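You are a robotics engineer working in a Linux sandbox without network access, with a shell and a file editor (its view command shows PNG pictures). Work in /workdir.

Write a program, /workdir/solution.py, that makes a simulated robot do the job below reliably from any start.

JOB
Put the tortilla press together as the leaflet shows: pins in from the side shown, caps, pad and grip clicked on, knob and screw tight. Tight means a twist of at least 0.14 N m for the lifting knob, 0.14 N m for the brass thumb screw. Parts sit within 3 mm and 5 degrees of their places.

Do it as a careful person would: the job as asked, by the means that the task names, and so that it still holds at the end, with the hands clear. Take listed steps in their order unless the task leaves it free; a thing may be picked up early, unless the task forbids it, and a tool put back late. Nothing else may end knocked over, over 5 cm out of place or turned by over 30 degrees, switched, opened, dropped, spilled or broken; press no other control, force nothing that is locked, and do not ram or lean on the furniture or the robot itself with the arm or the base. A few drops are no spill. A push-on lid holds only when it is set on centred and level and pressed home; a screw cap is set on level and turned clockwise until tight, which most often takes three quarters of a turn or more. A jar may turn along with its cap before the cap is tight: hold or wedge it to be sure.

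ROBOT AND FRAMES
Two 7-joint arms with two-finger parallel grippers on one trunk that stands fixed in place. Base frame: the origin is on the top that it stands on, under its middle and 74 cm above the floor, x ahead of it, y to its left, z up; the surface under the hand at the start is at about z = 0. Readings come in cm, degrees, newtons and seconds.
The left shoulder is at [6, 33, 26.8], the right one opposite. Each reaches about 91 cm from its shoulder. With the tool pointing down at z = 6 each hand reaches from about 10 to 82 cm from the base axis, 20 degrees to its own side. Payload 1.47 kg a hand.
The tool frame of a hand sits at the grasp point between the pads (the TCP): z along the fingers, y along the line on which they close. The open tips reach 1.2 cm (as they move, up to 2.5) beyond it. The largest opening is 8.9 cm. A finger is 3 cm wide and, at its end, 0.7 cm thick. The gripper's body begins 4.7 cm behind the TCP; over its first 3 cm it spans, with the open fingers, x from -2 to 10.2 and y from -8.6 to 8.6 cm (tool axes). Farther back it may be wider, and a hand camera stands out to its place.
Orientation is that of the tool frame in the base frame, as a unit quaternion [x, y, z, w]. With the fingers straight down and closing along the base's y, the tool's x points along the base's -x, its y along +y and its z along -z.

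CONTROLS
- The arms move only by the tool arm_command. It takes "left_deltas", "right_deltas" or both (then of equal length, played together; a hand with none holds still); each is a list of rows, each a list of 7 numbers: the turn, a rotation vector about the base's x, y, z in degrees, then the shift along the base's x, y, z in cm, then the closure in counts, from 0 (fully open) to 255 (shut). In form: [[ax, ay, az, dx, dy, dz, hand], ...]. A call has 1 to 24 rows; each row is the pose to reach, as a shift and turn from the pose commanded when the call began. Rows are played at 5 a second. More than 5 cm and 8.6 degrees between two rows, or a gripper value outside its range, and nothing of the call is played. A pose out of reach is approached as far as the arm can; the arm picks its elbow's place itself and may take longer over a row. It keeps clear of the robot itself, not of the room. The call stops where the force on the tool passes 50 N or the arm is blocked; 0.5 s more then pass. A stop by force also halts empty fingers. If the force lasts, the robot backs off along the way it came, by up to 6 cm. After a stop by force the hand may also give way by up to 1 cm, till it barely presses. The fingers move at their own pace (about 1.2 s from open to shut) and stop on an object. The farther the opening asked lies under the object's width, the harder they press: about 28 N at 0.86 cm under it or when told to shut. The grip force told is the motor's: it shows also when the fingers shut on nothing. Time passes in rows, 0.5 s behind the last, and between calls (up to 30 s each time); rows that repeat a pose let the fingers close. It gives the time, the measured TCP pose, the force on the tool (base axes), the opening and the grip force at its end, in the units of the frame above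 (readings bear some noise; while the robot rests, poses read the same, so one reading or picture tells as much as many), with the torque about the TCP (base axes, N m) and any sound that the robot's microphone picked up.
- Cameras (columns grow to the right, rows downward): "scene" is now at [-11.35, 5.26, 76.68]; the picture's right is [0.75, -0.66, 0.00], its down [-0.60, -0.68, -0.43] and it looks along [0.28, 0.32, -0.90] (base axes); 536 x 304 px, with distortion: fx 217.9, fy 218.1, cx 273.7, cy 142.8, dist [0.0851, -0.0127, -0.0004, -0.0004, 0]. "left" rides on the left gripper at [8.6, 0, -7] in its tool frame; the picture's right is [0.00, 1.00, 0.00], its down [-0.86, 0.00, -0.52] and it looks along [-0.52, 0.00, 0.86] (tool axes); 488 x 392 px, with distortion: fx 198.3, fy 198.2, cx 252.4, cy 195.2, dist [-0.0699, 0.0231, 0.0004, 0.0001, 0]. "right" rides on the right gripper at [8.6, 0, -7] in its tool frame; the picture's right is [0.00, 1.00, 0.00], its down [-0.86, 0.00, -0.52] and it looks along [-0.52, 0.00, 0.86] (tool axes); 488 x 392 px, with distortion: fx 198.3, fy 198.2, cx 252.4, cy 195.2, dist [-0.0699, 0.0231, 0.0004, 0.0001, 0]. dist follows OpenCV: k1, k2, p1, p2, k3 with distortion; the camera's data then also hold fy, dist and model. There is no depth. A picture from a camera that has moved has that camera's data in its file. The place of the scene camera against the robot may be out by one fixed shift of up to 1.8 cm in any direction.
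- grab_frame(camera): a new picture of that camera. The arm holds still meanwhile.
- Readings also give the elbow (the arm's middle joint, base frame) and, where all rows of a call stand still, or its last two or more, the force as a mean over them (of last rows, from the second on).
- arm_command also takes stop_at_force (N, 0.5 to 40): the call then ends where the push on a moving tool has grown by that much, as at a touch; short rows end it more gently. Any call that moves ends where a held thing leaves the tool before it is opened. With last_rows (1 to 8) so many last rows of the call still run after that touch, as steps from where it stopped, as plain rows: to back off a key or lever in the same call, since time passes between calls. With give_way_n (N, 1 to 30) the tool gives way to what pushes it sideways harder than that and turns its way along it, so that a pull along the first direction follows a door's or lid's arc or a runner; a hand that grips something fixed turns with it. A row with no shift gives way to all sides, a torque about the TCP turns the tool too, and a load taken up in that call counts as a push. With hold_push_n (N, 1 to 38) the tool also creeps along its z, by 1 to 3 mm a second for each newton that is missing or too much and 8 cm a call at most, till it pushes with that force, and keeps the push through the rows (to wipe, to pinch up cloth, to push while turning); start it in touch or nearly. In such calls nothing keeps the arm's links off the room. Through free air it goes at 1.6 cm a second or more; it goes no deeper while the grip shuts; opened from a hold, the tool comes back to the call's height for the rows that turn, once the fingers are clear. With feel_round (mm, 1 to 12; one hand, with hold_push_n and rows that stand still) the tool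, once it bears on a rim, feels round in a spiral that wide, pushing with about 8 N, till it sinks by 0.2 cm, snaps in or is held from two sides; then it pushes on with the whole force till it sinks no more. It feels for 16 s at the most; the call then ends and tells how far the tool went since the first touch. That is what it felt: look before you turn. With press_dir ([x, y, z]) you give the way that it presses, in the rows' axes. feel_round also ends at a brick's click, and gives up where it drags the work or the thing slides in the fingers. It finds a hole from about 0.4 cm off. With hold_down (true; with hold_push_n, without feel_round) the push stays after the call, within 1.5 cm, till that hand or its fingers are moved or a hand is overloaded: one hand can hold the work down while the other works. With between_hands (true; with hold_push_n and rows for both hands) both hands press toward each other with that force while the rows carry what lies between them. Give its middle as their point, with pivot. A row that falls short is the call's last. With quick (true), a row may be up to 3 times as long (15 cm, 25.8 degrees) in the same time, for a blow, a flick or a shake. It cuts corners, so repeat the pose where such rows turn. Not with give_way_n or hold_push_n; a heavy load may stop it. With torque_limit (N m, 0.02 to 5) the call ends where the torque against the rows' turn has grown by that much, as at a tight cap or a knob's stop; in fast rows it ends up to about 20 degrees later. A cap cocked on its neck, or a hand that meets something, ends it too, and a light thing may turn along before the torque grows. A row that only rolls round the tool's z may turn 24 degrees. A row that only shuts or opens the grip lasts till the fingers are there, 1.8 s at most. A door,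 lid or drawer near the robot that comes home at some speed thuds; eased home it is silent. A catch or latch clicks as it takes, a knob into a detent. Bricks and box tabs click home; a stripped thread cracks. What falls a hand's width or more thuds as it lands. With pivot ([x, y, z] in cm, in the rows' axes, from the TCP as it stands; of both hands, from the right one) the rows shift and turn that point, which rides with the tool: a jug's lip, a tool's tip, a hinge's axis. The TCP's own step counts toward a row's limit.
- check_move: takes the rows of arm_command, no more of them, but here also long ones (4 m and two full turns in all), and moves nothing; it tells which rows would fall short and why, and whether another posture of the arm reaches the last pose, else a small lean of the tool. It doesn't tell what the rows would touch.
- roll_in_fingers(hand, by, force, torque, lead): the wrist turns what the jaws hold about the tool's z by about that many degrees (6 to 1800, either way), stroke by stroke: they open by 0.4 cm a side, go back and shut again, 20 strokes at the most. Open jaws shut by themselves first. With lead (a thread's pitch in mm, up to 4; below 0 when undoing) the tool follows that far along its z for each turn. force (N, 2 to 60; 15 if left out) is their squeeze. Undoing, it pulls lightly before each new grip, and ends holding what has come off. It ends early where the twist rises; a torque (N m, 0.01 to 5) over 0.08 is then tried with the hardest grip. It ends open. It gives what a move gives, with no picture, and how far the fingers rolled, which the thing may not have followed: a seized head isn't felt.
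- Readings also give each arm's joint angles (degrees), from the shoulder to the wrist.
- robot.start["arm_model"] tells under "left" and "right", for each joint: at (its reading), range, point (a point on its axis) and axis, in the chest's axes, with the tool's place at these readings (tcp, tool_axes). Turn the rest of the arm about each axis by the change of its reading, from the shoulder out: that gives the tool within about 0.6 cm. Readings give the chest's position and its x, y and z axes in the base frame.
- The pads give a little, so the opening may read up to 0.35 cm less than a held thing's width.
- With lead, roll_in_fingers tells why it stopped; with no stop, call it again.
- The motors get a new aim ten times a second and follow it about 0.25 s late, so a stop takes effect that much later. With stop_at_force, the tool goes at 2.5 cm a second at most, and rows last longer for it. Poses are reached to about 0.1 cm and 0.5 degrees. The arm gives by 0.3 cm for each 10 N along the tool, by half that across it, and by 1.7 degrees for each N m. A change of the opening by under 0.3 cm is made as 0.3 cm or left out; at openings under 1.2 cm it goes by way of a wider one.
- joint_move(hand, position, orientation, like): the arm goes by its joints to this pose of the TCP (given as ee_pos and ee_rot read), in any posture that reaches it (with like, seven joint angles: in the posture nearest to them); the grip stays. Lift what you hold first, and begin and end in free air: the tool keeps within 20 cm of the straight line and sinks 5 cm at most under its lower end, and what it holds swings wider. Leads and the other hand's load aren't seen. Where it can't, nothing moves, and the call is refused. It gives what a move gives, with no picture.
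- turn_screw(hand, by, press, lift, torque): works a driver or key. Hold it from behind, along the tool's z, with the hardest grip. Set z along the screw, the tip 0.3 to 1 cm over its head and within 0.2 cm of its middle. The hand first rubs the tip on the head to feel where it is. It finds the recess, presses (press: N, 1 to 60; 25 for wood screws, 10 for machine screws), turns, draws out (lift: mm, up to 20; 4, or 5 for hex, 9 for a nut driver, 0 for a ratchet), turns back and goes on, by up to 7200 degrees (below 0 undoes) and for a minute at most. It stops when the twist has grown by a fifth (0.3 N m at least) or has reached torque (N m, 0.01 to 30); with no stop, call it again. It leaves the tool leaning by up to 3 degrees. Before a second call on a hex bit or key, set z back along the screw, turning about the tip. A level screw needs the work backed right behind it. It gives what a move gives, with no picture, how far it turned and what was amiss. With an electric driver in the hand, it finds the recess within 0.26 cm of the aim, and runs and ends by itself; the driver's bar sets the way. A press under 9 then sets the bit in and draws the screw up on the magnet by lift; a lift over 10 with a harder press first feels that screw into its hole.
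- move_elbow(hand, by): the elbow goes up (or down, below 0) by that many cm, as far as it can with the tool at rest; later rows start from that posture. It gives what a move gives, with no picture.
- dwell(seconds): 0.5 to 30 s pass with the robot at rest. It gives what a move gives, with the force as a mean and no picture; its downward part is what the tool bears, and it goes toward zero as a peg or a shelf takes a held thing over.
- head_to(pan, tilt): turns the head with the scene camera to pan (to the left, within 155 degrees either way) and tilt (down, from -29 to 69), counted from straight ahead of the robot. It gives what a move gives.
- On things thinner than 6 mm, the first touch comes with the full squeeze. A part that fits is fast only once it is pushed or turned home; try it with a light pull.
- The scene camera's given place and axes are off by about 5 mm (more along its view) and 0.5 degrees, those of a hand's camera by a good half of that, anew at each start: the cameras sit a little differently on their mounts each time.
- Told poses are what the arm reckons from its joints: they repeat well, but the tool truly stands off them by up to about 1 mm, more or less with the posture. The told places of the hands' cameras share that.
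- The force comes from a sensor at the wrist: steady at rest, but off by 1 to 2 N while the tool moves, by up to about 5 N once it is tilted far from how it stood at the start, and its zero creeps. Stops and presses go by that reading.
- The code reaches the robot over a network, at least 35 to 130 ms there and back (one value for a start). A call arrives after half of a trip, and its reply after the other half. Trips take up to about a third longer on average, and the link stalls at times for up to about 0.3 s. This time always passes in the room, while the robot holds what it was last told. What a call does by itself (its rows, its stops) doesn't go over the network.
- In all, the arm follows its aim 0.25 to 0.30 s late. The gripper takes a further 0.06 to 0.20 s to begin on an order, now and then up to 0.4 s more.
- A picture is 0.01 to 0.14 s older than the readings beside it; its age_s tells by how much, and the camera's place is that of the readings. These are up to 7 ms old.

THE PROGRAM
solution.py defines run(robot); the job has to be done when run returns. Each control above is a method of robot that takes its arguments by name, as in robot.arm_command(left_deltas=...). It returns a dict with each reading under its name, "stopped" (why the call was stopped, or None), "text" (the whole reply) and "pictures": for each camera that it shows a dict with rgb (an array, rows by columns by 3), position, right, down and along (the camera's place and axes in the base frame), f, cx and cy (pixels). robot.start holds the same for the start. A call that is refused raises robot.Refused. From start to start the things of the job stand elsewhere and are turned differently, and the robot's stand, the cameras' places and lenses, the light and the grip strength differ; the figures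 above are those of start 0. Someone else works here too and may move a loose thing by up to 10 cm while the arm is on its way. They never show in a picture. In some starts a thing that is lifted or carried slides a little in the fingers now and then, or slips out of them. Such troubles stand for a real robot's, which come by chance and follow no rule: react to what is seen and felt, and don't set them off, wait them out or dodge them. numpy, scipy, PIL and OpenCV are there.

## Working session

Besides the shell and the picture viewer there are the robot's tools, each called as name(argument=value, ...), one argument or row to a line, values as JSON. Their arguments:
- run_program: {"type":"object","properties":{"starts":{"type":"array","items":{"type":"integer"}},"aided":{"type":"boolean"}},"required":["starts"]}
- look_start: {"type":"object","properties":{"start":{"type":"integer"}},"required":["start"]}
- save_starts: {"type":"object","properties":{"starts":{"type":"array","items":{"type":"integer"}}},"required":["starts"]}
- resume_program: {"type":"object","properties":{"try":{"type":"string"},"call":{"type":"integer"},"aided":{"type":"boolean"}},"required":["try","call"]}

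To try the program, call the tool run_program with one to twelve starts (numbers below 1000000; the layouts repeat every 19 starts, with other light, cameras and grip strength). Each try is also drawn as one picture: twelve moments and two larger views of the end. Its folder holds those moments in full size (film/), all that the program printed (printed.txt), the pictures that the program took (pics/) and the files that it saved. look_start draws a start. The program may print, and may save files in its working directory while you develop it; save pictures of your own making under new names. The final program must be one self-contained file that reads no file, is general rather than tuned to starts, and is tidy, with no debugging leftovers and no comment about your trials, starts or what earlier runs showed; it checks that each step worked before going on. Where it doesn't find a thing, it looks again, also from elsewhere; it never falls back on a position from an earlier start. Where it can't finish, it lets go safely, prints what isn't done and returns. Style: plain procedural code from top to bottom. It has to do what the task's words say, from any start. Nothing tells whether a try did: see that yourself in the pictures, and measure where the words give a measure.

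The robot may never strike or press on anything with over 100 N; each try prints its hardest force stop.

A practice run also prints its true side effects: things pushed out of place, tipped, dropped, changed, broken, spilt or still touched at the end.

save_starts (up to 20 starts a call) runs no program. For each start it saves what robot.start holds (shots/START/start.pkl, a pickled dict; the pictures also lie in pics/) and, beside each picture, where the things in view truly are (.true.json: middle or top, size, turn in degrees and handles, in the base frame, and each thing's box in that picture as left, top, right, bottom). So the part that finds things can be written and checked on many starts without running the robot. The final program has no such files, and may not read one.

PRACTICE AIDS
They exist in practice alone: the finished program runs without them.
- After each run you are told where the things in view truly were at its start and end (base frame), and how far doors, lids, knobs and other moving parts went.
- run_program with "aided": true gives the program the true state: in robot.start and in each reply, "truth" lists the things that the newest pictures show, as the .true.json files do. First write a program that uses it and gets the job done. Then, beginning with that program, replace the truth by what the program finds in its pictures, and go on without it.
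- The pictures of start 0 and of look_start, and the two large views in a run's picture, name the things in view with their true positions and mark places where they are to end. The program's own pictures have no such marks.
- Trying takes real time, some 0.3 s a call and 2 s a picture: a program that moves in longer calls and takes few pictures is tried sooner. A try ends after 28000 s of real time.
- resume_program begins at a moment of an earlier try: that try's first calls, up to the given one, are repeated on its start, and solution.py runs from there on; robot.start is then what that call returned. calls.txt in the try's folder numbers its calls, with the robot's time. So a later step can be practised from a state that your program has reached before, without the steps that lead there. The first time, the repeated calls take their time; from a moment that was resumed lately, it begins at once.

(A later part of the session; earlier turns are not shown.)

```bash
cd /workdir; cat src/h_*.py src/i_*.py
```

```text
# ---------------------------------------------------------------- what stands where

WORLD = {}    # the frame of each thing that has been found
BEARER = {}   # what a thing is cradled by or fitted to
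DONE = set()  # the parts that are home and checked
ROOM = {"sheets": np.clip(1.65 * (GRID[..., 0] - 50), 0, 28), "strange": np.zeros(GRID.shape[:2], np.uint8)}


def put(name, T):
    """Notes a thing's frame; what it bears goes along with it."""
    if name in ("base", "board"):
        T = flat(T[0, 3], T[1, 3], heading(T[:3, 0]))
    for other, bearer in BEARER.items():
        if bearer == name and name in WORLD:
            put(other, T @ inverse(WORLD[name]) @ WORLD[other])
    WORLD[name] = T


def seat_of(name):
    bearer, place = SEATS[name]
    return WORLD[bearer] @ place


def family(name):
    """The names of all that a thing bears."""
    return [member for other, bearer in BEARER.items() if bearer == name for member in [other] + family(other)]


def borne_by(name, T, but=()):
    """The shapes and frames of what a thing bears, were it at T."""
    return [(shape_of(other), T @ inverse(WORLD[name]) @ WORLD[other]) for other in family(name) if other not in but]


def neighbours(name, T, but=()):
    """The shapes and frames of what may hide a thing, were it at T."""
    return borne_by(name, T, but) + [(shape_of(other), place) for other, place in all_but(name, *family(name)).items()
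                                     if np.linalg.norm(middle_of(other, place) - middle_of(name, T)) < 22]


def heights(things):
    """A map of how high some named frames' parts stand."""
    top = np.zeros(GRID.shape[:2], np.float32)
    pieces = [at(T, piece["corners"]) for name, T in things.items() for piece in shape_of(name) if "corners" in piece]
    for corners in sorted(pieces, key=lambda corners: corners[:, 2].max()):
        fill_hull(top, (corners[:, :2] - CORNER)[:, ::-1] / CELL, corners[:, 2].max())
    return top


def all_but(*names):
    return {name: T for name, T in WORLD.items() if name not in names}


def footprint(things, margin):
    return grown((heights(things) > 0).astype(np.uint8), int(margin / CELL)) > 0


def map_room(views):
    """Maps the bare table, the things that are not the job's, and the leaflets that lean at the back."""
    (wood, grey), seen = from_above(views, ("wood", "metal"), 0.0)
    known = footprint(WORLD, 2.0)
    strange = cv2.morphologyEx(((wood < 0.3) & ~known).astype(np.uint8), cv2.MORPH_OPEN, np.ones((5, 5), np.uint8))
    depth, first = GRID[..., 0], int((47 - CORNER[0]) / CELL)
    paper = ((strange > 0) & (grey > 0.3)).astype(np.uint8)
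    paper |= grown(paper, 6) & known & ~footprint(WORLD, 0.5)
    foot = 47 + CELL * ((paper > 0) | (seen == 0) | (depth > 70))[first:].argmax(axis=0)
    foot = cv2.erode(cv2.medianBlur(foot[None].astype(np.float32), 5), np.ones((1, 9), np.uint8))
    sheets = np.where(depth > foot, np.minimum(1.65 * (depth - foot) + 1.0, 28), 0).astype(np.float32)
    bare = cv2.morphologyEx(((strange == 0) & (seen > 0) & (sheets == 0)).astype(np.uint8), cv2.MORPH_OPEN, np.ones((9, 9), np.uint8))
    patches = cv2.connectedComponents(bare, connectivity=4)[1]
    ROOM.update(sheets=sheets, strange=strange * (sheets == 0) * (seen > 0), bare=patches == np.bincount(patches[bare > 0]).argmax())


def obstacles(*without):
    """Maps of heights: exact, for the fingers; with a margin, for the hand's body; and of the strange things."""
    exact = np.maximum(heights(all_but(*without)), ROOM["sheets"])
    return exact, cv2.dilate(exact, np.ones((9, 9), np.uint8)), cv2.dilate(ROOM["strange"].astype(np.float32), np.ones((3, 3), np.uint8))


def box_points(x, y, z, spacing):
    """Points on the faces of a box, and of its mirror image in y."""
    sides = [np.linspace(a, b, int(np.ceil((b - a) / spacing)) + 1) for a, b in (x, y, z)]
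    points = np.stack(np.meshgrid(*sides), axis=-1).reshape(-1, 3)
    points = points[((points == [x[0], y[0], z[0]]) | (points == [x[1], y[1], z[1]])).any(axis=1)]
    return np.unique(np.vstack([points, points * [1, -1, 1]]).round(3), axis=0)


def finger_points(opening):
    tip, y = tip_reach(opening), opening / 2
    return np.vstack([box_points((-1.35, 1.35), (y + 0.15, y + 0.55), (tip - 0.7, tip), 0.7),
                      box_points((-1.35, 1.35), (y + 1.05, y + 1.05), (tip - 3.5, tip - 1.65), 1.0)])


def body_points(opening):
    return np.vstack([box_points((-0.8, 0.8), (opening / 2 + 1.5, opening / 2 + 2), (-3.0, -2.0), 2),
                      box_points((-0.8, 0.8), (4.0, 4.2 + opening / 2), (-6.0, -4.5), 2),
                      box_points((-2.2, 2.2), (-5, 5), (-4.7, -4.7), 2.5), box_points((-3.7, 3.7), (-5, 5), (-26, -11), 5),
                      box_points((7.2, 10.3), (-1.4, 1.4), (-9, -6), 3.1), box_points((-6, -6), (-1.8, 1.8), (-15, -9.6), 3)])


def spread(tools, points):
    return (points.astype(np.float32) @ tools[:, :3, :3].transpose(0, 2, 1).astype(np.float32)) + tools[:, None, :3, 3].astype(np.float32)


def headroom(points, top):
    """For each set of points, the least height over a map."""
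    return (points[..., 2] - top[cells(points)]).min(axis=-1)


def room_from_robot(hand, points):
    """For each set of points, the least distance left to the trunk and to the arms' pedestals."""
    def away(centre):
        return np.linalg.norm(points[..., :2] - centre[:2], axis=-1)
    other = away(SHOULDER[OTHER[hand]]) - np.where(points[..., 2] > 15, 11.5, 7.5)
    return np.minimum(np.minimum(away(np.zeros(2)) - 5.7, away(SHOULDER[hand]) - 6.6), other).min(axis=-1)


# ---------------------------------------------------------------- choosing grasps

# The width at which the jaws meet a part, and how far they open to take it.
WIDTH = {"base": 5.8, "liner": 1.4, "plate": 1.2, "lever": 1.4, "pin": 1.57, "cap": 1.57, "grip": 1.9, "pad": 2.4,
         "knob": 2.75, "screw": 2.45}
OPENING = {kind: width + (1.4 if kind == "cap" else 1.9) for kind, width in WIDTH.items()}
# Round parts: the stretch of the axis that the jaws can hold.
STRETCH = {"pin": (7.3, 9.1), "cap": (0, 1.78), "grip": (2.2, 5.6), "pad": (0, 1.3), "knob": (1.6, 2.7), "screw": (1.5, 2.62)}
# Grasps that leave a round part free to go on: the tool's slants to the axis, how near to the part's origin
# the fingers come, and how far they reach past the axis.
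FITTING = {"pin": ((90,), (7.6,), (0.9, 0.6, 0.4)), "cap": ((90,), (1.28,), (0.55, 0.4)), "grip": ((90, 75, 105), (2.45,), (0.8, 0.5)),
           "pad": ((0, 15, 30, 45), (0.3, 0.5), (1.5, 1.1, 0.7)),
           "knob": ((0, 15, 30, 45, 60), (1.2, 1.6, 2.0), (1.5, 1.1, 0.7)),
           "screw": ((0, 15, 30, 45, 60), (1.2, 1.6, 2.0), (1.5, 1.1, 0.7))}
# Other parts: the lowest points of the finger tips, the best side for the camera, and the leans allowed.
HANDLES = {"base": ([(0, end * y, 1.3) for y in (9.9, 12.1) for end in (1, -1)], 90, (0, -15, 15)),
           "liner": ([(9.3, 0, 0.5)], -90, (0, -15, 15, -30, 30)), "plate": ([(0, 3.0, 0.9)], 90, (0, -10, 10, -20, 20)),
           "lever": ([(0, 7.0, 2.8)], -90, (0, -10, 10, -20, 20))}
# From how far away a part goes to its seat, along its own z.
LEAD_IN = {"liner": 1.2, "plate": 2.7, "lever": 2.8, "pin": 7.7, "cap": 1.7, "grip": 7.9, "pad": 1.6, "knob": 1.8, "screw": 1.7}
THREADED = ("knob", "screw")
FIRST_TURN = flat(0, 0, -40)
HOVER = 13.0
FAILED = []   # hands and tool frames that the robot could not get to
BUSY = ["left"]   # the hand that is not parked


def round_grasps(kind, slants, lows, beyonds):
    """Tool frames in a round part's axes, with what speaks against each."""
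    tools, costs, tip = [], [], tip_reach(WIDTH[kind])
    stretch = np.outer(np.linspace(*STRETCH[kind], 30), Z)
    length = np.ptp(STRETCH[kind])
    for slant, low, beyond, side in itertools.product(slants, lows, beyonds, (1, -1)):
        s, c = np.sin(np.radians(slant)), np.cos(np.radians(slant))
        axes = axes_about((-s, 0, -c), (side * c, 0, -side * s))
        T = frame(np.array([1.5 * abs(c) - beyond, 0, low + 1.5 * s]) - axes[:, 2] * tip, axes)
        local = at(inverse(T), stretch)
        held = length * np.mean((abs(local[:, 0]) < 1.5) & (local[:, 2] < tip - 0.2))
        if held > 0.42:
            blind = side < 0 and kind in ("pin", "cap", "grip")
            askew = kind in THREADED and (slant, beyond) != (0, 1.5)
            tools.append(T)
            costs.append(4 * max(0, 1 - held / min(length, 2.5)) + abs(1.5 - beyond) + 3 * blind + 1.5 * askew)
    return np.array(tools), np.array(costs) - min(costs)


def grasps(kind, fitting):
    if kind in HANDLES:
        points, yaw, leans = HANDLES[kind]
        choices = list(itertools.product(enumerate(points), (0, 180), leans))
        tools = [pointing_down(point + Z * 1.5 * abs(np.sin(np.radians(lean))), yaw + turned, lean) for (_, point), turned, lean in choices]
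        blind = 2.0 if fitting and kind != "liner" else 0.2
        return np.array(tools) @ frame(-Z * tip_reach(WIDTH[kind])), np.array([rank // 2 + blind * turned / 180 for (rank, _), turned, _ in choices])
    if fitting:
        return round_grasps(kind, *FITTING[kind])
    first, last = STRETCH[kind]
    slants = (75, 90, 105) if kind in ("pin", "grip") else range(0, 181, 15)
    return round_grasps(kind, slants, np.arange(first - 2.85, last - 0.4, 0.3), (0.4, 0.7, 1.1, 1.5, 1.9, 2.3))


def spins(name, T):
    """All the frames that put a part in the same place."""
    if kind_of(name) in HANDLES:
        return T[None]
    level = frame(T[:3, 3], axes_about(T[:3, 2], Z if abs(T[2, 2]) < 0.9 else X))
    return np.array([level @ flat(0, 0, spin) for spin in range(0, 360, 10)])


def raised(T, height):
    T = np.array(T)
    T[..., 2, 3] = np.maximum(T[..., 2, 3], height)
    return T


def strain(hand, tools, openings, maps, limit=2000):
    """What speaks against each of some tool frames: infinite where the hand would touch something or can't get there."""
    exact, padded, strange = maps
    lean, roll = np.degrees(np.arccos(np.clip(-tools[:, 2, 2], -1, 1))), abs(tools[:, 2, 1])
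    cost = np.where((lean < 67) & (roll < 0.52), (lean / 30) ** 2 + (roll / 0.3) ** 2 + 0.4 * (hand not in BUSY), np.inf)
    for failed_hand, T in FAILED:
        if failed_hand == hand:
            cost[(np.linalg.norm(tools[:, :2, 3] - T[:2, 3], axis=1) < 2.5) & (abs(tools[:, :3, :3] - T[:3, :3]).max(axis=(1, 2)) < 0.15)] += 8
    live = np.flatnonzero(np.isfinite(cost))
    fingers = spread(tools[live], np.vstack([finger_points(opening) for opening in openings]))
    clear = headroom(fingers, exact)
    live, fingers, clear = live[clear > 0.08], fingers[clear > 0.08], clear[clear > 0.08]
    body = spread(tools[live], body_points(max(openings)))
    above, beside = headroom(body, padded), np.minimum(room_from_robot(hand, body), room_from_robot(hand, fingers) + 0.5)
    extra = 2 * ramp(clear, 0.3, 0.08) + 0.4 * (headroom(fingers, padded) < 0) + ramp(above, 2.5, 0.6) + 2 * ramp(beside, 2.5, 0)
    extra += 8 * (strange[cells(fingers)] * (fingers[..., 2] < 3)).mean(axis=1) + 4 * (strange[cells(body)] * ramp(body[..., 2], 14, 4)).max(axis=1)
    cost[live] += np.where((above > 0.6) & (beside > 0), extra, np.inf)
    total, live = np.full(len(tools), np.inf), live[np.argsort(cost[live])[:limit]]
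    live = live[np.isfinite(cost[live])]
    if len(live):
        q, reached = postures(hand, np.concatenate([tools[live], raised(tools[live], HOVER)]))
        awkward = 1.5 * ramp(q[:, 3], 170, 178) + 1.5 * ramp(q[:, 3], 60, 25) + abs(q[:, 2]) / 15
        awkward += ramp(abs(q[:, 6]), 140, 171) + abs(q[:, 6]) / 500
        total[live] = cost[live] + np.where(reached, awkward, np.inf).reshape(2, -1).max(axis=0)
    return total


def placing_strain(name, hand, goals, tools, fitting):
    """What speaks against bringing a part to each goal with each grasp, as a table of grasps by goals."""
    kind, maps = kind_of(name), obstacles(name)
    stages = [np.eye(4)]
    if fitting and kind in THREADED:
        stages += [FIRST_TURN]
    if fitting and kind in ("pin", "cap", "grip"):
        stages += [frame(Z * back) for back in np.arange(LEAD_IN[kind], 0, -2.7)]
    costs = [strain(hand, ((goals @ stage)[None] @ tools[:, None]).reshape(-1, 4, 4), (WIDTH[kind], WIDTH[kind] + 1.2)[:1 if count else 2], maps)
             for count, stage in enumerate(stages)]
    return np.max(costs, axis=0).reshape(len(tools), len(goals))


def best_way(name, start, goals, fitting, extra=0.0, hands=HANDS):
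    """The hand, grasp, start frame and goal frame that bring a part from its start to one of some goals, or None."""
    kind, starts, ways = kind_of(name), spins(name, start), []
    tools, costs = grasps(kind, fitting)
    for hand in hands:
        taking = strain(hand, (starts[None] @ tools[:, None]).reshape(-1, 4, 4), (WIDTH[kind], OPENING[kind]), obstacles(name), 6000)
        taking = taking.reshape(len(tools), len(starts))
        usable = np.flatnonzero(np.isfinite(taking.min(axis=1)))
        if len(usable):
            placing = placing_strain(name, hand, goals, tools[usable], fitting) + extra
            total = costs[usable] + taking[usable].min(axis=1) + placing.min(axis=1)
            best = total.argmin()
            ways.append({"cost": total[best], "hand": hand, "grasp": tools[usable[best]], "fitting": fitting,
                         "start": starts[taking[usable[best]].argmin()], "goal": goals[placing[best].argmin()]})
    return cheapest(ways)


def cheapest(ways):
    return min((way for way in ways if way and np.isfinite(way["cost"])), key=lambda way: way["cost"], default=None)


def way_to_seat(name, start):
    return best_way(name, start, spins(name, seat_of(name)), True)


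def seat_is_open(name):
    """Whether either hand could bring a part to its seat."""
    goals, tools = spins(name, seat_of(name)), grasps(kind_of(name), True)[0]
    return any(np.isfinite(placing_strain(name, hand, goals, tools, True).min()) for hand in HANDS)


def free_spots(name, count):
    """Points of the bare table with room to set a part down, the handiest first."""
    radius = np.linalg.norm((CORNERS[kind_of(name)] - MIDDLE[kind_of(name)])[:, :2 if kind_of(name) in HANDLES else 3], axis=1).max()
    free = ROOM["bare"] & ~footprint(all_but(name), 0.5) & (GRID[..., 1] > WORLD["board"][1, 3] - 18)
    spare = cv2.distanceTransform(free.astype(np.uint8), cv2.DIST_L2, 5) * CELL - radius
    left, right, trunk = (np.linalg.norm(GRID - centre[:2], axis=-1) for centre in (SHOULDER["left"], SHOULDER["right"], np.zeros(2)))
    handy = np.minimum(spare, 6) - 0.5 * np.maximum(28 - np.minimum(left, right), 0) - 0.5 * np.maximum(20 - trunk, 0)
    handy -= 0.1 * np.maximum(np.maximum(left, right) - 66, 0) + 0.5 * np.maximum(GRID[..., 0] - 43, 0)
    handy[spare < (0.0 if radius > 6 else 1.5)] = -np.inf
    spots = []
    while len(spots) < count and np.isfinite(handy.max()):
        spots.append(GRID[np.unravel_index(handy.argmax(), handy.shape)])
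        handy[np.linalg.norm(GRID - spots[-1], axis=-1) < 7] = -np.inf
    return spots


def releases(name, spot, tilts, drops=(0.0,)):
    """Frames in which a part may be let go over a spot, with what speaks against each. The first tilt is the best."""
    frames, costs = [], []
    for tilt, drop, yaw in itertools.product(tilts, drops, range(0, 360, 30)):
        for spin in (0,) if kind_of(name) in HANDLES else (0, 180):
            frames.append(resting(name, spot, yaw, tilt, drop) @ flat(0, 0, spin))
            costs.append(3 * drop + abs(tilt - tilts[0]) / 10)
    return np.array(frames), np.array(costs)


def way_by_table(name, start):
    """A way to a place on the table from which the part gets to its seat more easily, or None.

    A part that lies the wrong way up is turned by about a quarter at a time."""
    kind, rest, ways = kind_of(name), rest_of(name, start), []
    options = [((rest,), (0.0,))] if rest in {"pad": (0,), "cap": (90,)}.get(kind, (0, 57, 69, 85.5, 90)) else []
    if rest == 180 or kind == "cap" and rest == 0:
        options.append(((90, 105) if rest else (90, 75, 60), (0.0, 0.4, 0.8, 1.2)))
    elif kind == "pad" and rest == 90:
        options.append(((0, 15, 30), (0.0, 0.4, 0.8)))
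    elif kind in THREADED and rest:
        options.append(((0,) if kind == "knob" else (57,), (0.0,)))
    for spot in free_spots(name, 8):
        for (tilts, drops), hand in itertools.product(options, HANDS):
            goals, extra = releases(name, spot, tilts, drops)
            way = best_way(name, start, goals, False, extra, (hand,))
            if way:
                onward = way_to_seat(name, way["goal"]) if len(drops) == 1 else {"cost": 6.0}
                ways += [{**way, "cost": way["cost"] + onward["cost"] + 3}] if onward else []
        if len(ways) >= 3:
            break
    return cheapest(ways)


def cramping(base, distances):
    """How much room the hands lack to work at a base, given the distances to other tall things."""
    points = at(base, [(x, y, 0) for x in (-12.4, -10.5, -8.5, -6.5, -4.8, 6.5, 8.0) for y in (-HINGE_Y, HINGE_Y)] + [(-5, -2.2, 0), (5, -2.2, 0), (0, 14, 0)])
    pedestal = np.min([np.linalg.norm((points - SHOULDER[hand])[:, :2], axis=1) for hand in HANDS], axis=0)
    lacks = [19 - pedestal, 13 - np.linalg.norm(points, axis=1), ROOM["sheets"][cells(points + 4 * X)] / 3, 3 * (3.8 - distances[cells(points[:-1])])]
    return sum(max(0.0, lack.max()) for lack in lacks)


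def roomier_place():
    """The handiest frame that the base can be slid to without touching anything, or None if it is best left."""
    base, others = WORLD["base"], all_but("base", *family("base"))
    distances = cv2.distanceTransform((heights(others) < 2.5).astype(np.uint8), cv2.DIST_L2, 5) * CELL
    taken = ~ROOM["bare"] | footprint(others, 1.0)
    taken |= footprint({name: T for name, T in others.items() if kind_of(name) in RESTS and name not in BEARER}, 3.0)
    outline = np.vstack([ring((0, 0, 0), Z, 7.8)["points"][::3], box_points((-3.5, 3.5), (8, 11.4), (0, 0), 0.8)])
    before, best = taken[cells(at(base, outline))].sum(), (cramping(base, distances) - 1.5, None)
    for dx, dy, yaw in itertools.product(range(-12, 13), range(-12, 13), (0, -8, 8, -16, 16)):
        places = [flat(base[0, 3] + dx * share, base[1, 3] + dy * share, heading(base[:3, 0]) + yaw * share) for share in (1, 0.75, 0.5)]
        cost = cramping(places[0], distances) + 0.2 * np.hypot(dx, dy) + 0.1 * abs(base[:2, 0] @ [dx, dy]) + 0.05 * abs(yaw)
        if cost < best[0] and all(taken[cells(at(place, outline))].sum() <= before * count / 4 for count, place in enumerate(places)):
            best = cost, places[0]
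    return best[1]
```

```bash
cd /workdir; cat src/j_*.py src/k_*.py
```

```text
# ---------------------------------------------------------------- moving the arms

NOW = {}    # the robot, its latest readings, and how many snaps it has heard
CLOSURE = {"left": 0, "right": 0}
LOAD = {}   # the part that is held: name, hand, the way planned, and its frame in the tool's axes as taken and as last seen
LOST = {}   # the things to be looked for, each with the point where it was last
PARK = {"left": pointing_down((14, 72, 36), 70), "right": pointing_down((26, -38, 36), 0)}


class Trouble(Exception):
    """A step did not go as it should."""


def tool(hand):
    return frame(NOW[hand + "_ee_pos"], Rotation.from_quat(NOW[hand + "_ee_rot"]).as_matrix())


def gap(hand):
    return NOW[hand + "_finger_gap"]


def joints_of(hand):
    return np.array(NOW[hand + "_joint angles"], float)


def load_frame():
    return tool(LOAD["hand"]) @ LOAD["frame"]


def forget(name):
    """Notes that a thing has to be looked for again."""
    if LOAD.get("name") == name:
        LOST[name] = middle_of(name, load_frame())
        LOAD.clear()
    else:
        LOST[name] = middle_of(name, WORLD[name])
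    if name not in ("base", "board"):
        WORLD.pop(name, None)
        BEARER.pop(name, None)


def lose(name, why):
    forget(name)
    raise Trouble("the %s %s" % (name, why))


def call(control, **arguments):
    """Runs one of the robot's controls and notes its readings. Tells why it stopped or was refused, if it was."""
    try:
        NOW.update(getattr(NOW["robot"], control)(**arguments))
    except NOW["robot"].Refused as refusal:
        return str(refusal)
    NOW["snaps"] += any(line.startswith("heard") and "snap" in line for line in NOW["text"].splitlines())
    if LOAD and gap(LOAD["hand"]) < WIDTH[kind_of(LOAD["name"])] / 2:
        lose(LOAD["name"], "has slipped out of the fingers")
    return NOW["stopped"]


def play(hand, frames, **options):
    """Moves the tool through some frames, five a second."""
    here = tool(hand)
    for first in range(0, len(frames), 20):
        batch = frames[first:first + 20]
        rows = [[*map(float, rotation_between(here, T)), *map(float, T[:3, 3] - here[:3, 3]), CLOSURE[hand]] for T in batch]
        stopped, here = call("arm_command", **{hand + "_deltas": rows}, **options), batch[-1]
        if stopped:
            return stopped
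    return None


def move(hand, goal, step=3.0, **options):
    """Moves the tool in a straight line."""
    here = tool(hand)
    shift, turning = goal[:3, 3] - here[:3, 3], rotation_between(here, goal)
    count = max(1, int(np.ceil(max(np.linalg.norm(shift) / step, np.linalg.norm(turning) / 7))))
    frames = [frame(here[:3, 3] + shift * k / count, turn(turning, np.linalg.norm(turning) * k / count) @ here[:3, :3]) for k in range(1, count + 1)]
    return play(hand, frames + frames[-1:], **options)


def apart(A, B):
    """How far two frames differ, with six degrees counted as a centimetre."""
    return float(max(np.linalg.norm(A[:3, 3] - B[:3, 3]), np.linalg.norm(rotation_between(A, B)) / 6))


def backed(T, distance):
    """A tool frame drawn back upwards, in the plane of the pads."""
    up = unit(Z - T[:3, 1] * T[2, 1])
    return shifted(T, unit(2 * up - T[:3, 2]) * distance)


def settle(hand, goal):
    """Goes to a frame nearby and trims what is left over."""
    for _ in range(3):
        if apart(tool(hand), goal) < 0.08 or move(hand, goal, 1.5):
            break


def push(hand, goal, limit, step=0.3):
    """Moves straight towards a frame till something pushes back. Tells how far short of it the tool ends."""
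    left = np.inf
    for _ in range(4):
        stopped = move(hand, goal, step, stop_at_force=limit)
        before, left = left, np.linalg.norm(goal[:3, 3] - tool(hand)[:3, 3])
        if not stopped or left < 0.15 or before - left < 0.12:
            break
    return left


def set_gap(hand, opening):
    closure = round(float(np.clip(255 * (1 - opening / OPEN_GAP), 0, 255)))
    if closure != CLOSURE[hand] or abs(gap(hand) - opening) > 0.3:
        CLOSURE[hand] = closure
        play(hand, [tool(hand)])


def swing(hand, goal):
    """Moves an arm by its joints, into the posture with the elbow up."""
    return call("joint_move", hand=hand, position=goal[:3, 3].tolist(), like=postures(hand, goal[None])[0][0].tolist(),
                orientation=Rotation.from_matrix(goal[:3, :3]).as_quat().tolist())


def route(hand, goal):
    """Closely spaced frames along a low, clear way from above the tool to above a goal."""
    here, share = tool(hand), np.linspace(0, 1, 121)
    path = chain(hand, joints_of(hand) + np.outer(share, postures(hand, raised(goal, HOVER)[None])[0][0] - joints_of(hand)))[0]
    path[0], path[-1] = here, goal
    ends = path[[0, -1], :3, 3] - SHOULDER[hand] * [1, 1, 0]
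    bearing, radius, level = (np.interp(share, (0, 1), values) for values in
                              (np.arctan2(ends[:, 1], ends[:, 0]), np.linalg.norm(ends[:, :2], axis=1), ends[:, 2]))
    points = np.vstack([finger_points(gap(hand)), body_points(gap(hand))])
    if LOAD:
        points = np.vstack([points, at(LOAD["frame"], joined(shape_of(LOAD["name"]))["points"][::3])])
    _, padded, strange = obstacles()
    top, ways = np.maximum(np.maximum(padded + 1.3, 6.3), strange * (6.3 if LOAD else 12.5)), []
    for bulge in (0, -3, 3, -7, 7, -12, 12):
        out = np.clip(radius + bulge * np.sin(np.pi * share), min(21, radius.min()), max(66, radius.max()))
        path[:, :3, 3] = SHOULDER[hand] * [1, 1, 0] + np.c_[out * np.cos(bearing), out * np.sin(bearing), 0 * out]
        cloud = spread(path, points)
        need, along = -headroom(cloud, top), np.r_[0, np.linalg.norm(np.diff(cloud, axis=0), axis=-1).max(axis=1).cumsum()]
        path[:, 2, 3] = np.maximum((need - 0.6 * abs(along - along[:, None])).max(axis=1), level)
        squeeze = ramp(room_from_robot(hand, spread(path, points)), 2.5, -2).sum()
        ways.append((path[:, 2, 3].max() + path[:, 2, 3].mean() + 0.15 * abs(bulge) + squeeze, path.copy()))
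    return min(ways, key=lambda way: way[0])[1]


def glide(hand, goal):
    """Lifts the tool, takes it across, and lowers it to a goal in free air."""
    if not LOAD and abs(joints_of(hand)[2] - postures(hand, raised(tool(hand), 18)[None])[0][0, 2]) > 25:
        move(hand, raised(tool(hand), 18))
        swing(hand, tool(hand))
    path = route(hand, goal)
    rows = [path[0]]
    for T, ahead in zip(path, path[1:]):
        if np.linalg.norm(ahead[:3, 3] - rows[-1][:3, 3]) > 4 or np.linalg.norm(rotation_between(rows[-1], ahead)) > 7.8:
            rows.append(T)
    stopped = apart(tool(hand), path[0]) > 0.3 and move(hand, path[0])
    stopped = stopped or play(hand, rows[1:] + [path[-1]] * 2)
    if apart(tool(hand), path[-1]) > 1 and not (stopped and "force" in stopped):
        stopped = move(hand, raised(tool(hand), 17)) or swing(hand, raised(path[-1], 17))
    if stopped or apart(tool(hand), goal) > 0.3 and move(hand, goal) or apart(tool(hand), goal) > 1:
        FAILED.append((hand, goal))
        raise Trouble("the %s hand did not get to %s" % (hand, np.round(goal[:3, 3])))


def travel(hand, goal):
    """Takes a hand to a goal, with the other one parked out of its way."""
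    if hand not in BUSY:
        glide(OTHER[hand], PARK[OTHER[hand]])
        BUSY[0] = hand
    glide(hand, goal)


def look(hand):
    picture = NOW["robot"].grab_frame(camera=hand)["pictures"][hand]
    loads = [(shape_of(LOAD["name"]), load_frame())] if LOAD else []
    return make_view(picture, hand, tool(hand), gap(hand), robot_shapes({arm: joints_of(arm) for arm in HANDS}, hand), loads)


# ---------------------------------------------------------------- keeping track of the parts

SURVEY = {"right": ((30, -14), (19, -5), (30, 12)), "left": ((27, 78), (30, 57), (30, 35))}
SURE = {"base": 1.0, "board": 1.2, "liner": 1.2, "plate": 1.1}   # marks that a search must reach; for other parts less will do


def survey(count):
    """Pictures of the whole table; each count has other viewpoints. The first also tell how the cameras sit."""
    views = []
    for hand, spots in SURVEY.items():
        for (x, y), opening in zip(spots, (OPEN_GAP, 5.0, 2.0)):
            travel(hand, pointing_down((x + 5 * (count % 3), y, 34), 10 + 25 * (count % 3) * np.sign(y), -15))
            set_gap(hand, opening)
            views.append(look(hand))
        if count == 0:
            MOUNT[hand] = fit_mount(views[-3:])[0]
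    return views


def views_of(point):
    """Pictures of a point's surroundings from three sides."""
    yaws = np.arange(0, 360, 30)
    tools = np.array([pointing_down((*point[:2], 0), yaw, lean) @ frame((2, 0, -21)) for yaw in yaws for lean in (-10, 10, -30)])
    costs = {hand: strain(hand, tools, (gap(hand),), obstacles()) for hand in ([LOAD["hand"]] if LOAD else HANDS)}
    hand, views = min(costs, key=lambda hand: np.sort(costs[hand])[:12].clip(0, 30).sum()), []
    while len(views) < 3 and np.isfinite(costs[hand].min()):
        best = costs[hand].argmin()
        costs[hand][abs(wrap(np.repeat(yaws, 3) - yaws[best // 3])) < 50] = np.inf
        travel(hand, tools[best])
        views.append(look(hand))
    return views


def spot(name, views, near=None):
    """Searches some views for a thing, and notes where it is if they show it."""
    others = all_but(name, *family(name))
    if kind_of(name) not in ("base", "board"):
        colour = COLOUR[kind_of(name)]
        alike = {"white": ("white", "metal"), "metal": ("white", "metal")}.get(colour, (colour,))
        others = {other: T for other, T in others.items() if near is None and other != "board" or COLOUR[kind_of(other)] in alike}
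    allowed = (GRID[..., 0] > -5) & (ROOM["sheets"] < 8) & ~footprint(others, 0.6)
    if near is not None:
        allowed &= np.linalg.norm(GRID - near[:2], axis=-1) < 16
    elif name != "board" and "board" in WORLD:
        allowed &= GRID[..., 1] > WORLD["board"][1, 3] - 38
    mark, T = search(name, views, allowed) if views else (0, None)
    if mark > SURE.get(name, 0.85):
        put(name, T)
        LOST.pop(name, None)
        NOW["seen closely"] = near is not None and name
    if name == "board" and name in WORLD and not family(name) and not DONE:
        for part, place in CRADLES.items():
            WORLD[part], BEARER[part] = WORLD[name] @ place, name


def find(name):
    """Looks for a thing round the place where it was last, then all over the table."""
    if LOST[name] is not None:
        spot(name, views_of(LOST[name]), LOST[name])
    if name in LOST and not LOAD:
        views, NOW["surveys"] = survey(NOW["surveys"]), NOW["surveys"] + 1
        for thing in list(LOST):
            spot(thing, views)
        if not LOST:
            map_room(views)
    if name in LOST:
        if LOAD:
            LOAD["misses"] = np.inf
        raise Trouble("the %s can't be found" % name)


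def refit(name, views, freedom=IN_PLACE, pivot=None, starts=NEARBY, enough=0.72):
    """Fits a thing that should be about where it was last seen. Tells whether it is."""
    best = (WORLD[name], 0.0)
    for start in starts:
        if best[1] < enough:
            best = max(best, fit_thing(name, WORLD[name] @ start, views, freedom, pivot), key=lambda found: found[1])
    T, share = best
    if share < 0.43 or name != "base" and share + min(colour_match(name, T, views), 0.25) < 0.7:
        return False
    put(name, T)
    return True


def check_loose(name, views):
    """Makes sure where a part lies that is about to be taken."""
    kind, T = kind_of(name), WORLD[name]
    if BEARER.get(name) == "board":
        if len(views) == 1 and not refit("board", views, ON_FLOOR):
            lose("board", "has been moved")
        T = WORLD["board"] @ CRADLES[name] if len(views) == 1 else T
        freedom = IN_PLACE * [1, 1, 0.1, 0.3, 0.3, 1.5] * (2 if kind == "lever" else 1)
    else:
        freedom = ON_FLOOR * ([1, 1, 3, 8, 8, 1] if kind in ("liner", "plate", "lever") else 1)
    T = fit_thing(name, T, views, freedom)[0]
    if judged(name, T, views[-1:], freedom / 100, NARROW[-1:])[0] < 0.8:
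        lose(name, "is not where it was")
    put(name, T)


def check_bearer(name, views):
    """Makes sure where a part's seat is: first by the whole press, then by the seat's bearer, which may have some play."""
    for other in SEATS:
        if other in DONE:
            put(other, seat_of(other))
    bearer, before = SEATS[name][0], WORLD["base"]
    pivot = frame(seat_of(name)[:3, 3], before[:3, :3])
    if not refit("base", views, IN_PLACE, pivot):
        lose("base", "has been moved")
    if bearer == "base":
        put("base", fit_thing("base", WORLD["base"], views, IN_PLACE / 2, pivot, NARROW, whole=False)[0])
    else:
        if apart(before, WORLD["base"]) < 0.7:
            put("base", before)
        hinge = WORLD["base"] @ frame((0, HINGE_Y if bearer == "plate" else -HINGE_Y, HINGE_Z))
        refit(bearer, views, HINGED, hinge, [flat(0, 0, yaw) for yaw in (0, 2, -2)])


def check_load(view):
    """Makes sure how the held part sits in the fingers: as it was taken, unless it has clearly slid down."""
    name, hand = LOAD["name"], LOAD["hand"]
    down = unit(-tool(hand)[2, :3] * [1, 0, 1])
    pivot = frame(Z * (tip_reach(gap(hand)) - 0.7), np.column_stack([np.cross(Y, down), Y, down]))
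    squashed = np.diag([1, min(1, gap(hand) / 2.12) if name == "grip" else 1, 1, 1])
    fits = [fit(shape_of(name), shifted(squashed @ LOAD["taken"], down * drop), [view], SLID if drop else AS_TAKEN, pivot, NARROW, held=True)
            for drop in (0, 0.3, 0.6, 0.9, 1.2)]
    T, share = max(fits[1:], key=lambda found: found[1])
    if share < fits[0][1] + (0.22 if kind_of(name) in ("pin", "screw") else 0.13):
        T, share = fits[0]
    if share < 0.48 - 0.03 * NOW["troubles"]:
        LOAD["misses"] = np.inf
        raise Trouble("the %s has turned in the fingers" % name)
    T = inverse(squashed) @ T
    LOAD["frame"] = frame(T[:3, 3], Rotation.from_matrix(T[:3, :3]).as_matrix())
    view["loads"] = [(shape_of(name), load_frame())]
```

```bash
cd /workdir; cat src/l_*.py src/m_*.py src/n_*.py
```

```text
# ---------------------------------------------------------------- taking and placing

# How far from its seat a part has entered, the force that ends its way in, and the sideways offsets to try if it misses.
ACROSS = [(0, 0), (0.2, 0), (-0.2, 0), (0, 0.2), (0, -0.2)]
ENTRY = {"liner": (0.0, 3, [(0, 0)]), "plate": (1.3, 3, [(x, 0) for x in (0, 0.1, -0.1, 0.2, -0.2)]),
         "lever": (1.3, 3, [(x, 0) for x in (0, 0.1, -0.1, 0.2, -0.2)]),
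         "pin": (6.3, 6, [(0, 0), (0.35, 0), (-0.35, 0), (0, 0.3), (0, -0.3), (0.7, 0)]), "cap": (0.1, 6, [(0, 0)]),
         "grip": (5.9, 10, [(0, 0), (0.3, 0), (-0.3, 0), (0, 0.25), (0, -0.25)]),
         "pad": (0.2, 4, ACROSS), "knob": (0.55, 4, ACROSS), "screw": (0.85, 4, [(0, 0)])}


def let_go(hand, opening):
    """Opens the fingers and draws them back."""
    if LOAD:
        WORLD[LOAD["name"]] = load_frame()
        LOAD.clear()
    set_gap(hand, opening)
    move(hand, backed(tool(hand), 3.0), 1.0)


def close_at(hand, goal, name):
    """Lowers the open fingers round a part and shuts them on it."""
    kind = kind_of(name)
    settle(hand, backed(goal, 2.5))
    if push(hand, goal, 6, 0.5) > 0.4:
        FAILED.append((hand, goal))
        move(hand, backed(tool(hand), 3.0))
        raise Trouble("the fingers met something on their way to the %s" % name)
    settle(hand, goal)
    set_gap(hand, 0)
    if abs(gap(hand) - WIDTH[kind]) > 0.38:
        let_go(hand, OPENING[kind])
        raise Trouble("the fingers did not close on the %s" % name)


def grasp(name, way):
    """Goes to a loose part, looks where it is now, and shuts the fingers on it. Gives its frame in the tool's axes."""
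    hand, start, views = way["hand"], way["start"], []
    travel(hand, shifted(start @ way["grasp"], 8 * Z))
    set_gap(hand, OPENING[kind_of(name)])
    for _ in range(2):
        if views:
            move(hand, backed(start @ way["grasp"], 2.5))
        views.append(look(hand))
        check_loose(name, views)
        T = WORLD[name]
        start = T if kind_of(name) in HANDLES else frame(T[:3, 3], axes_about(T[:3, 2], start[:3, 0]))
        if apart(start, way["start"]) > 1.5:
            raise Trouble("the %s lies otherwise than it seemed" % name)
    close_at(hand, start @ way["grasp"], name)
    held = inverse(tool(hand)) @ start
    centred = inverse(way["grasp"])
    held[:3, :3] = Rotation.align_vectors([Y], [held[:3, :3] @ centred[1, :3]])[0].as_matrix() @ held[:3, :3]
    held[1, 3] -= at(held, way["grasp"][:3, 3])[1]
    return held


def make_room():
    """Slides the base to where the hands have more room, if there is such a place. Tells whether it did."""
    goal = roomier_place()
    way = goal is not None and best_way("base", WORLD["base"], goal[None], False)
    if way:
        hand, held = way["hand"], grasp("base", way)
        move(hand, frame(at(goal @ inverse(held), (0, 0, 0)) * [1, 1, 0] + Z * tool(hand)[2, 3], (goal @ inverse(held))[:3, :3]), 0.5)
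        set_gap(hand, OPENING["base"])
        put("base", tool(hand) @ held)
        move(hand, shifted(tool(hand), 10 * Z))
        if not refit("base", [look(hand)], ON_FLOOR):
            lose("base", "did not follow the hand")
    return bool(way)


def fetch(name):
    """Takes a part in a way that gets it to its seat, or at least nearer to that."""
    if not seat_is_open(name) and not make_room():
        raise Trouble("there is no room to fit the %s" % name)
    way = way_to_seat(name, WORLD[name])
    if not way or way["cost"] > 8:
        way = cheapest([way, way_by_table(name, WORLD[name])])
    if not way:
        raise Trouble("there is no way to take the %s" % name)
    hand, held = way["hand"], grasp(name, way)
    del WORLD[name]
    LOAD.update(name=name, hand=hand, way=way, taken=held, frame=held, misses=0, lay=tool(hand) @ held, cradled=BEARER.pop(name, None))
    if push(hand, shifted(tool(hand), 1.5 * Z), 10, 0.5) > 0.5:
        move(hand, LOAD["lay"] @ inverse(held), 0.5)
        let_go(hand, OPENING[kind_of(name)])
        raise Trouble("the %s is stuck" % name)


def set_down():
    """Puts the held part on the table: where that was planned, else at the handiest free spot, else where it lay."""
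    name, hand, way, grasped = LOAD["name"], LOAD["hand"], LOAD["way"], inverse(LOAD["taken"])
    goal = way["goal"]
    if way["fitting"] or LOAD["misses"]:
        choices = [(LOAD["lay"][None], np.array([50.0 if LOAD["cradled"] else 0.0]))]
        choices += [releases(name, point, (rest_of(name, way["start"]),), (0.0, 0.5)) for point in free_spots(name, 6)]
        goals, costs = map(np.concatenate, zip(*choices))
        costs += placing_strain(name, hand, goals, grasped[None], False)[0] + 0.03 * np.linalg.norm(goals[:, :3, 3] - tool(hand)[:3, 3], axis=1)
        goal = goals[costs.argmin()]
    travel(hand, shifted(goal @ grasped, 4.5 * Z))
    push(hand, goal @ grasped, 4, 0.3)
    let_go(hand, OPENING[kind_of(name)])
    forget(name)


def line_up(name):
    """Carries the held part to the start of its way in. Gives its frame on the seat."""
    hand, lead_in, views = LOAD["hand"], frame(Z * LEAD_IN[kind_of(name)]), []
    goals = spins(name, seat_of(name))
    costs = placing_strain(name, hand, goals, inverse(LOAD["frame"])[None], True)[0]
    if not np.isfinite(costs.min()):
        LOAD["misses"] = np.inf
        raise Trouble("the %s can't be fitted as it is held" % name)
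    spin = inverse(seat_of(name)) @ goals[costs.argmin()]
    planned = start = goals[costs.argmin()] @ lead_in @ inverse(LOAD["frame"])
    travel(hand, shifted(planned, 3.5 * Z))
    for _ in range(2):
        if views and push(hand, start, 6, 0.5) > 0.5:
            move(hand, shifted(start, 3.5 * Z))
            raise Trouble("something is in the way of the %s" % name)
        views.append(look(hand))
        check_load(views[-1])
        check_bearer(name, views)
        start = seat_of(name) @ spin @ lead_in @ inverse(LOAD["frame"])
        if apart(start, planned) > 1.2:
            raise Trouble("the %s or its seat has shifted" % name)
    return seat_of(name) @ spin


def deliver(name):
    """Brings the held part onto its seat and lets go of it."""
    kind, hand = kind_of(name), LOAD["hand"]
    goal, (entry, limit, offsets) = line_up(name), ENTRY[kind]

    def pose(back, offset=(0, 0)):
        level = axes_about(goal[:3, 2], Z if abs(goal[2, 2]) < 0.9 else goal[:3, 0])
        return shifted(goal, level @ [*offset, back]) @ inverse(LOAD["frame"])

    for offset in offsets:
        settle(hand, pose(LEAD_IN[kind], offset))
        if push(hand, pose(entry, offset), limit, 0.15) < (0.3 if len(offsets) > 1 else 0.7):
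            break
        move(hand, pose(LEAD_IN[kind], offset), 0.5)
    else:
        raise Trouble("the %s does not go in" % name)
    if kind in ("plate", "lever", "pin", "grip"):
        home = pose(0.35 if kind == "grip" else -0.1, offset if kind in HANDLES else (0, 0))
        if push(hand, home, limit + (kind != "pin") * 2, 0.2 if kind in HANDLES else 0.4) > (4.5 if kind == "pin" else 0.7):
            move(hand, pose(LEAD_IN[kind]), 0.5)
            DONE.discard({"back pin": "plate", "front pin": "lever"}.get(name))
            raise Trouble("the %s stops short of its seat" % name)
    if kind in THREADED:
        move(hand, shifted(load_frame() @ FIRST_TURN @ inverse(LOAD["frame"]), -0.08 * Z))
    let_go(hand, WIDTH[kind] + 1.2)
    WORLD[name], BEARER[name] = WORLD[name] if kind in THREADED else seat_of(name), SEATS[name][0]


# ---------------------------------------------------------------- making the parts fast

def come_to(name, tools, costs, opening, touching):
    """Brings a hand over the handiest of some tool frames, given in the axes of a part's bearer, and looks from there.

    Gives the hand, that frame's index and the view."""
    bearer, maps = SEATS[name][0], obstacles(*touching)
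    table = np.array([strain(hand, WORLD[bearer] @ tools, (opening,), maps) + costs for hand in HANDS])
    if not np.isfinite(table.min()):
        make_room()
        raise Trouble("there is no room to work on the %s" % name)
    row, index = np.unravel_index(table.argmin(), table.shape)
    hand, before = HANDS[row], WORLD[bearer]
    travel(hand, shifted(before @ tools[index], 5 * Z))
    set_gap(hand, opening)
    view = look(hand)
    check_bearer(name, [view])
    if apart(before, WORLD[bearer]) > 1.5:
        raise Trouble("the press has shifted")
    return hand, index, view


def holds_at_seat(name):
    """The fitting grasps of a part on its seat, in its bearer's axes, with what speaks against each."""
    tools, costs = grasps(kind_of(name), True)
    goals = spins(name, SEATS[name][1])
    return (goals[None] @ tools[:, None]).reshape(-1, 4, 4), np.repeat(costs, len(goals))


def out_of_seat(name, view, backs=(0.0,)):
    """Finds a round part on the line of its seat. Tells how far out it stands."""
    seat = WORLD[name] = seat_of(name)
    if not refit(name, [view], np.array([0.08, 0.08, 0.4, 0.02, 0.02, 0.001]), seat @ frame(MIDDLE[kind_of(name)]),
                 [frame(Z * back) for back in backs], 1.0):
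        lose(name, "is not on its seat")
    return at(inverse(seat), middle_of(name, WORLD[name]))[2] - MIDDLE[kind_of(name)][2]


def press_till_snap(hand, direction, step):
    """Presses on bit by bit. Tells whether a snap was heard."""
    snaps, start, before = NOW["snaps"], tool(hand)[:3, 3], np.array(NOW[hand + "_force"])
    for _ in range(14):
        stopped = move(hand, shifted(tool(hand), direction * step), step)
        if stopped or NOW["snaps"] > snaps or (before - NOW[hand + "_force"]) @ direction > 30 or (tool(hand)[:3, 3] - start) @ direction > 1.5:
            break
    return NOW["snaps"] > snaps


def check_lying(name):
    """Makes sure that the liner, the plate or the lever lies in its place, and centres it within its hinge's play."""
    hinged = {"plate": "back cap", "lever": "front cap"}.get(name) in DONE
    handles = ("knob", "screw") if hinged and name == "plate" else (name,)
    if len(handles) > 1:
        tools = np.array([SEATS[name][1] @ pointing_down(SEATS[handle][1][:3, 3] + Z * 3.7, yaw, lean) for handle in handles
                          for lean in (0, -15, 15) for yaw in (90, -90)])
        costs = np.zeros(len(tools))
    else:
        tools, costs = holds_at_seat(name)
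    hand, index, view = come_to(name, tools, costs, max(OPENING[handle] for handle in handles), handles)
    if not refit(name, [view], IN_PLACE * [1, 1, 2, 6, 3, 3]):
        if hinged:
            raise Trouble("the %s can't be made out" % name)
        lose(name, "is not on its seat")
    off = inverse(seat_of(name)) @ WORLD[name]
    if hinged and abs(at(off, (0, 12 * (name == "lever"), 0))[0]) > 0.12:
        close_at(hand, WORLD["base"] @ tools[index], handles[index * len(handles) // len(tools)])
        let_go(hand, gap(hand) + 1.2)
    elif not hinged and (np.linalg.norm(off[:3, 3]) > (0.3 if name == "liner" else 0.45) or np.linalg.norm(rotation_between(np.eye(4), off)) > 4.5):
        del BEARER[name]
        raise Trouble("the %s lies askew" % name)


def push_pin_home(name):
    tools, costs = holds_at_seat(name)
    hand, index, view = come_to(name, tools, costs, OPENING["pin"], (name,))
    out = out_of_seat(name, view, np.arange(0, 5, 0.8))
    if out > 0.17:
        home = WORLD["base"] @ tools[index]
        close_at(hand, shifted(home, seat_of(name)[:3, 2] * out), name)
        left = push(hand, shifted(home, seat_of(name)[:3, 2] * -0.3), 6, 0.2)
        let_go(hand, WIDTH["pin"] + 1.2)
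        if left > 0.7:
            raise Trouble("the %s does not go home" % name)


def click_cap(name):
    """One finger holds the pin by pressing on its head, while the other squeezes the cap on."""
    pin, tip = name.replace("cap", "pin"), frame((-3.2, SEATS[name][1][1, 3], 4.4), turn(Y, 3))
    tools = np.array([tip @ pointing_down(X * OPEN_GAP / 2, yaw, lean) @ frame(-Z * tip_reach(OPEN_GAP))
                      for lean in (0, -12, 12) for yaw in (90, -90)])
    hand, index, view = come_to(name, tools, np.repeat([0, 1, 1], 2), OPEN_GAP, (name, pin))
    DONE.discard(pin)
    out = out_of_seat(name, view, (0.2, 0.9))
    if out_of_seat(pin, view, (0.0, 0.8, 1.6)) > 0.45:
        raise Trouble("the %s has slid back" % pin)
    goal, snaps = shifted(WORLD["base"] @ tools[index], WORLD["base"][:3, 0] * max(0.0, out - 0.45)), NOW["snaps"]
    settle(hand, shifted(goal, 1.2 * Z))
    if push(hand, goal, 6, 0.2) < 0.8:
        pressure = (28, 30, 25)[NOW["troubles"] % 3]
        for force, closure in ((8, 0), (18, 0), (pressure, 0), (pressure, 255), (2, 255)):
            CLOSURE[hand] = closure
            play(hand, [tool(hand)] * 7, hold_push_n=force, press_dir=[0, 0, -1])
        set_gap(hand, gap(hand) + 0.8)
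    move(hand, shifted(tool(hand), 3 * Z), 1.0)
    if NOW["snaps"] == snaps:
        FAILED.append((hand, goal))
        raise Trouble("the %s has not clicked" % name)
    DONE.add(pin)


def click_pad(name):
    """Presses the pad home with the shut fingers."""
    top = SEATS[name][1][2, 3] + CORNERS[name][:, 2].max()
    tools = np.array([pointing_down((0, 0, top + 0.5), yaw, lean) @ frame(-Z * tip_reach(0)) for lean in (0, -10, 10) for yaw in range(0, 360, 30)])
    hand, index, view = come_to(name, tools, np.repeat([0, 1, 1], 12), 0.0, (name,))
    out_of_seat(name, view, (0.1, 0.9))
    goal, snaps = WORLD["plate"] @ tools[index], NOW["snaps"]
    move(hand, shifted(goal, Z))
    push(hand, shifted(goal, -Z), 6, 0.2)
    clicked = NOW["snaps"] > snaps or press_till_snap(hand, -Z, 0.25)
    move(hand, shifted(goal, 3 * Z))
    if not clicked:
        raise Trouble("the pad has not clicked")


def click_grip(name):
    """Takes the grip again and pushes it home; faster at each try, so that the press has no time to slide."""
    tools, costs = holds_at_seat(name)
    hand, index, view = come_to(name, tools, costs, OPENING[name], (name, "lever"))
    along = seat_of(name)[:3, 2]
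    close_at(hand, shifted(WORLD["lever"] @ tools[index], along * out_of_seat(name, view, (0.3, 1.0))), name)
    start, clicked = tool(hand), press_till_snap(hand, -along, min(0.3 + 0.7 * NOW["troubles"], 2.4))
    move(hand, shifted(tool(hand), 0.25 * along + Z * (start[2, 3] - tool(hand)[2, 3])), 0.5)
    let_go(hand, OPENING[name])
    if not clicked:
        raise Trouble("the grip has not clicked")


def tighten(name):
    """Rolls the knob or the screw down its thread till the twist tells that it is tight."""
    place, run = SEATS[name][1][:3, 3], ENTRY[name][0]
    tools = np.array([pointing_down(place + Z * (3.65 + run), yaw) for yaw in range(0, 360, 15)])
    hand, index, view = come_to(name, tools, 0, WIDTH[name] + 1.3, (name,))
    out = out_of_seat(name, view, (run, 0.0, 1.1))
    goal = frame(middle_of(name, WORLD[name]) * [1, 1, 0] + Z * (seat_of(name)[2, 3] + 3.65 + out), (WORLD["plate"] @ tools[index])[:3, :3])
    close_at(hand, goal, name)
    stopped = None
    for _ in range(4):
        stopped = stopped or call("roll_in_fingers", hand=hand, by=1440, force=15, torque=0.21, lead=1.5 if name == "screw" else 1.0)
    let_go(hand, WIDTH[name] + 1.3)
    view = look(hand)
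    check_bearer(name, [view])
    if out_of_seat(name, view, (0.0, run)) > 0.3 or "twist" not in (stopped or ""):
        raise Trouble("the %s is not tight" % name)
    if name == "screw":
        DONE.discard("plate")


SECURE = {"liner": check_lying, "plate": check_lying, "lever": check_lying, "pin": push_pin_home, "cap": click_cap,
          "pad": click_pad, "grip": click_grip, "knob": tighten, "screw": tighten}


# ---------------------------------------------------------------- the job

def work_on(name):
    """Does the next thing that is needed to get a part home."""
    if LOAD and (LOAD["name"] != name or LOAD["misses"] > 2 or not LOAD["way"]["fitting"]):
        set_down()
    elif LOST:
        find(next(iter(LOST)))
    elif not NOW["slid"]:
        make_room()
        NOW["slid"] = True
    elif LOAD:
        deliver(name)
    elif name not in BEARER and kind_of(name) in RESTS and NOW.get("seen closely") != name:
        forget(name)
    elif BEARER.get(name) != SEATS[name][0]:
        fetch(name)
    else:
        SECURE[kind_of(name)](name)
        put(name, seat_of(name))
        DONE.add(name)


def assemble():
    """Works through the leaflet's steps that are not done. Tells whether all of them are done then."""
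    rounds, troubles = dict.fromkeys(SEATS, 0), dict.fromkeys(SEATS, 0)
    while len(DONE) < len(SEATS):
        name = next(name for name in SEATS if name not in DONE)
        if rounds[name] > 70 or troubles[name] > 15:
            return False
        rounds[name] += 1
        NOW["troubles"] = troubles[name]
        try:
            work_on(name)
        except Trouble as trouble:
            print("%s: %s" % (name, trouble))
            troubles[name] += 1
            if LOAD:
                LOAD["misses"] += 1
    return True


def clear_away():
    """Puts down what is still held and takes the hands clear."""
    for action in (lambda: LOAD and set_down(), lambda: LOAD and let_go(LOAD["hand"], OPEN_GAP), lambda: glide(BUSY[0], PARK[BUSY[0]])):
        try:
            action()
        except Trouble as trouble:
            print(trouble)


def run(robot):
    NOW.update(robot.start, robot=robot, snaps=0, surveys=0, slid=False)
    LOST.update(dict.fromkeys(("base", "board", "liner", "plate", "pad", "knob", "screw")))
    if assemble():
        DONE.difference_update(("plate", "back pin", "lever", "front pin"))
        assemble()
    clear_away()
    missing = [name for name in SEATS if name not in DONE]
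    print("Not done: " + ", ".join(missing) if missing else "The press is put together.")
```

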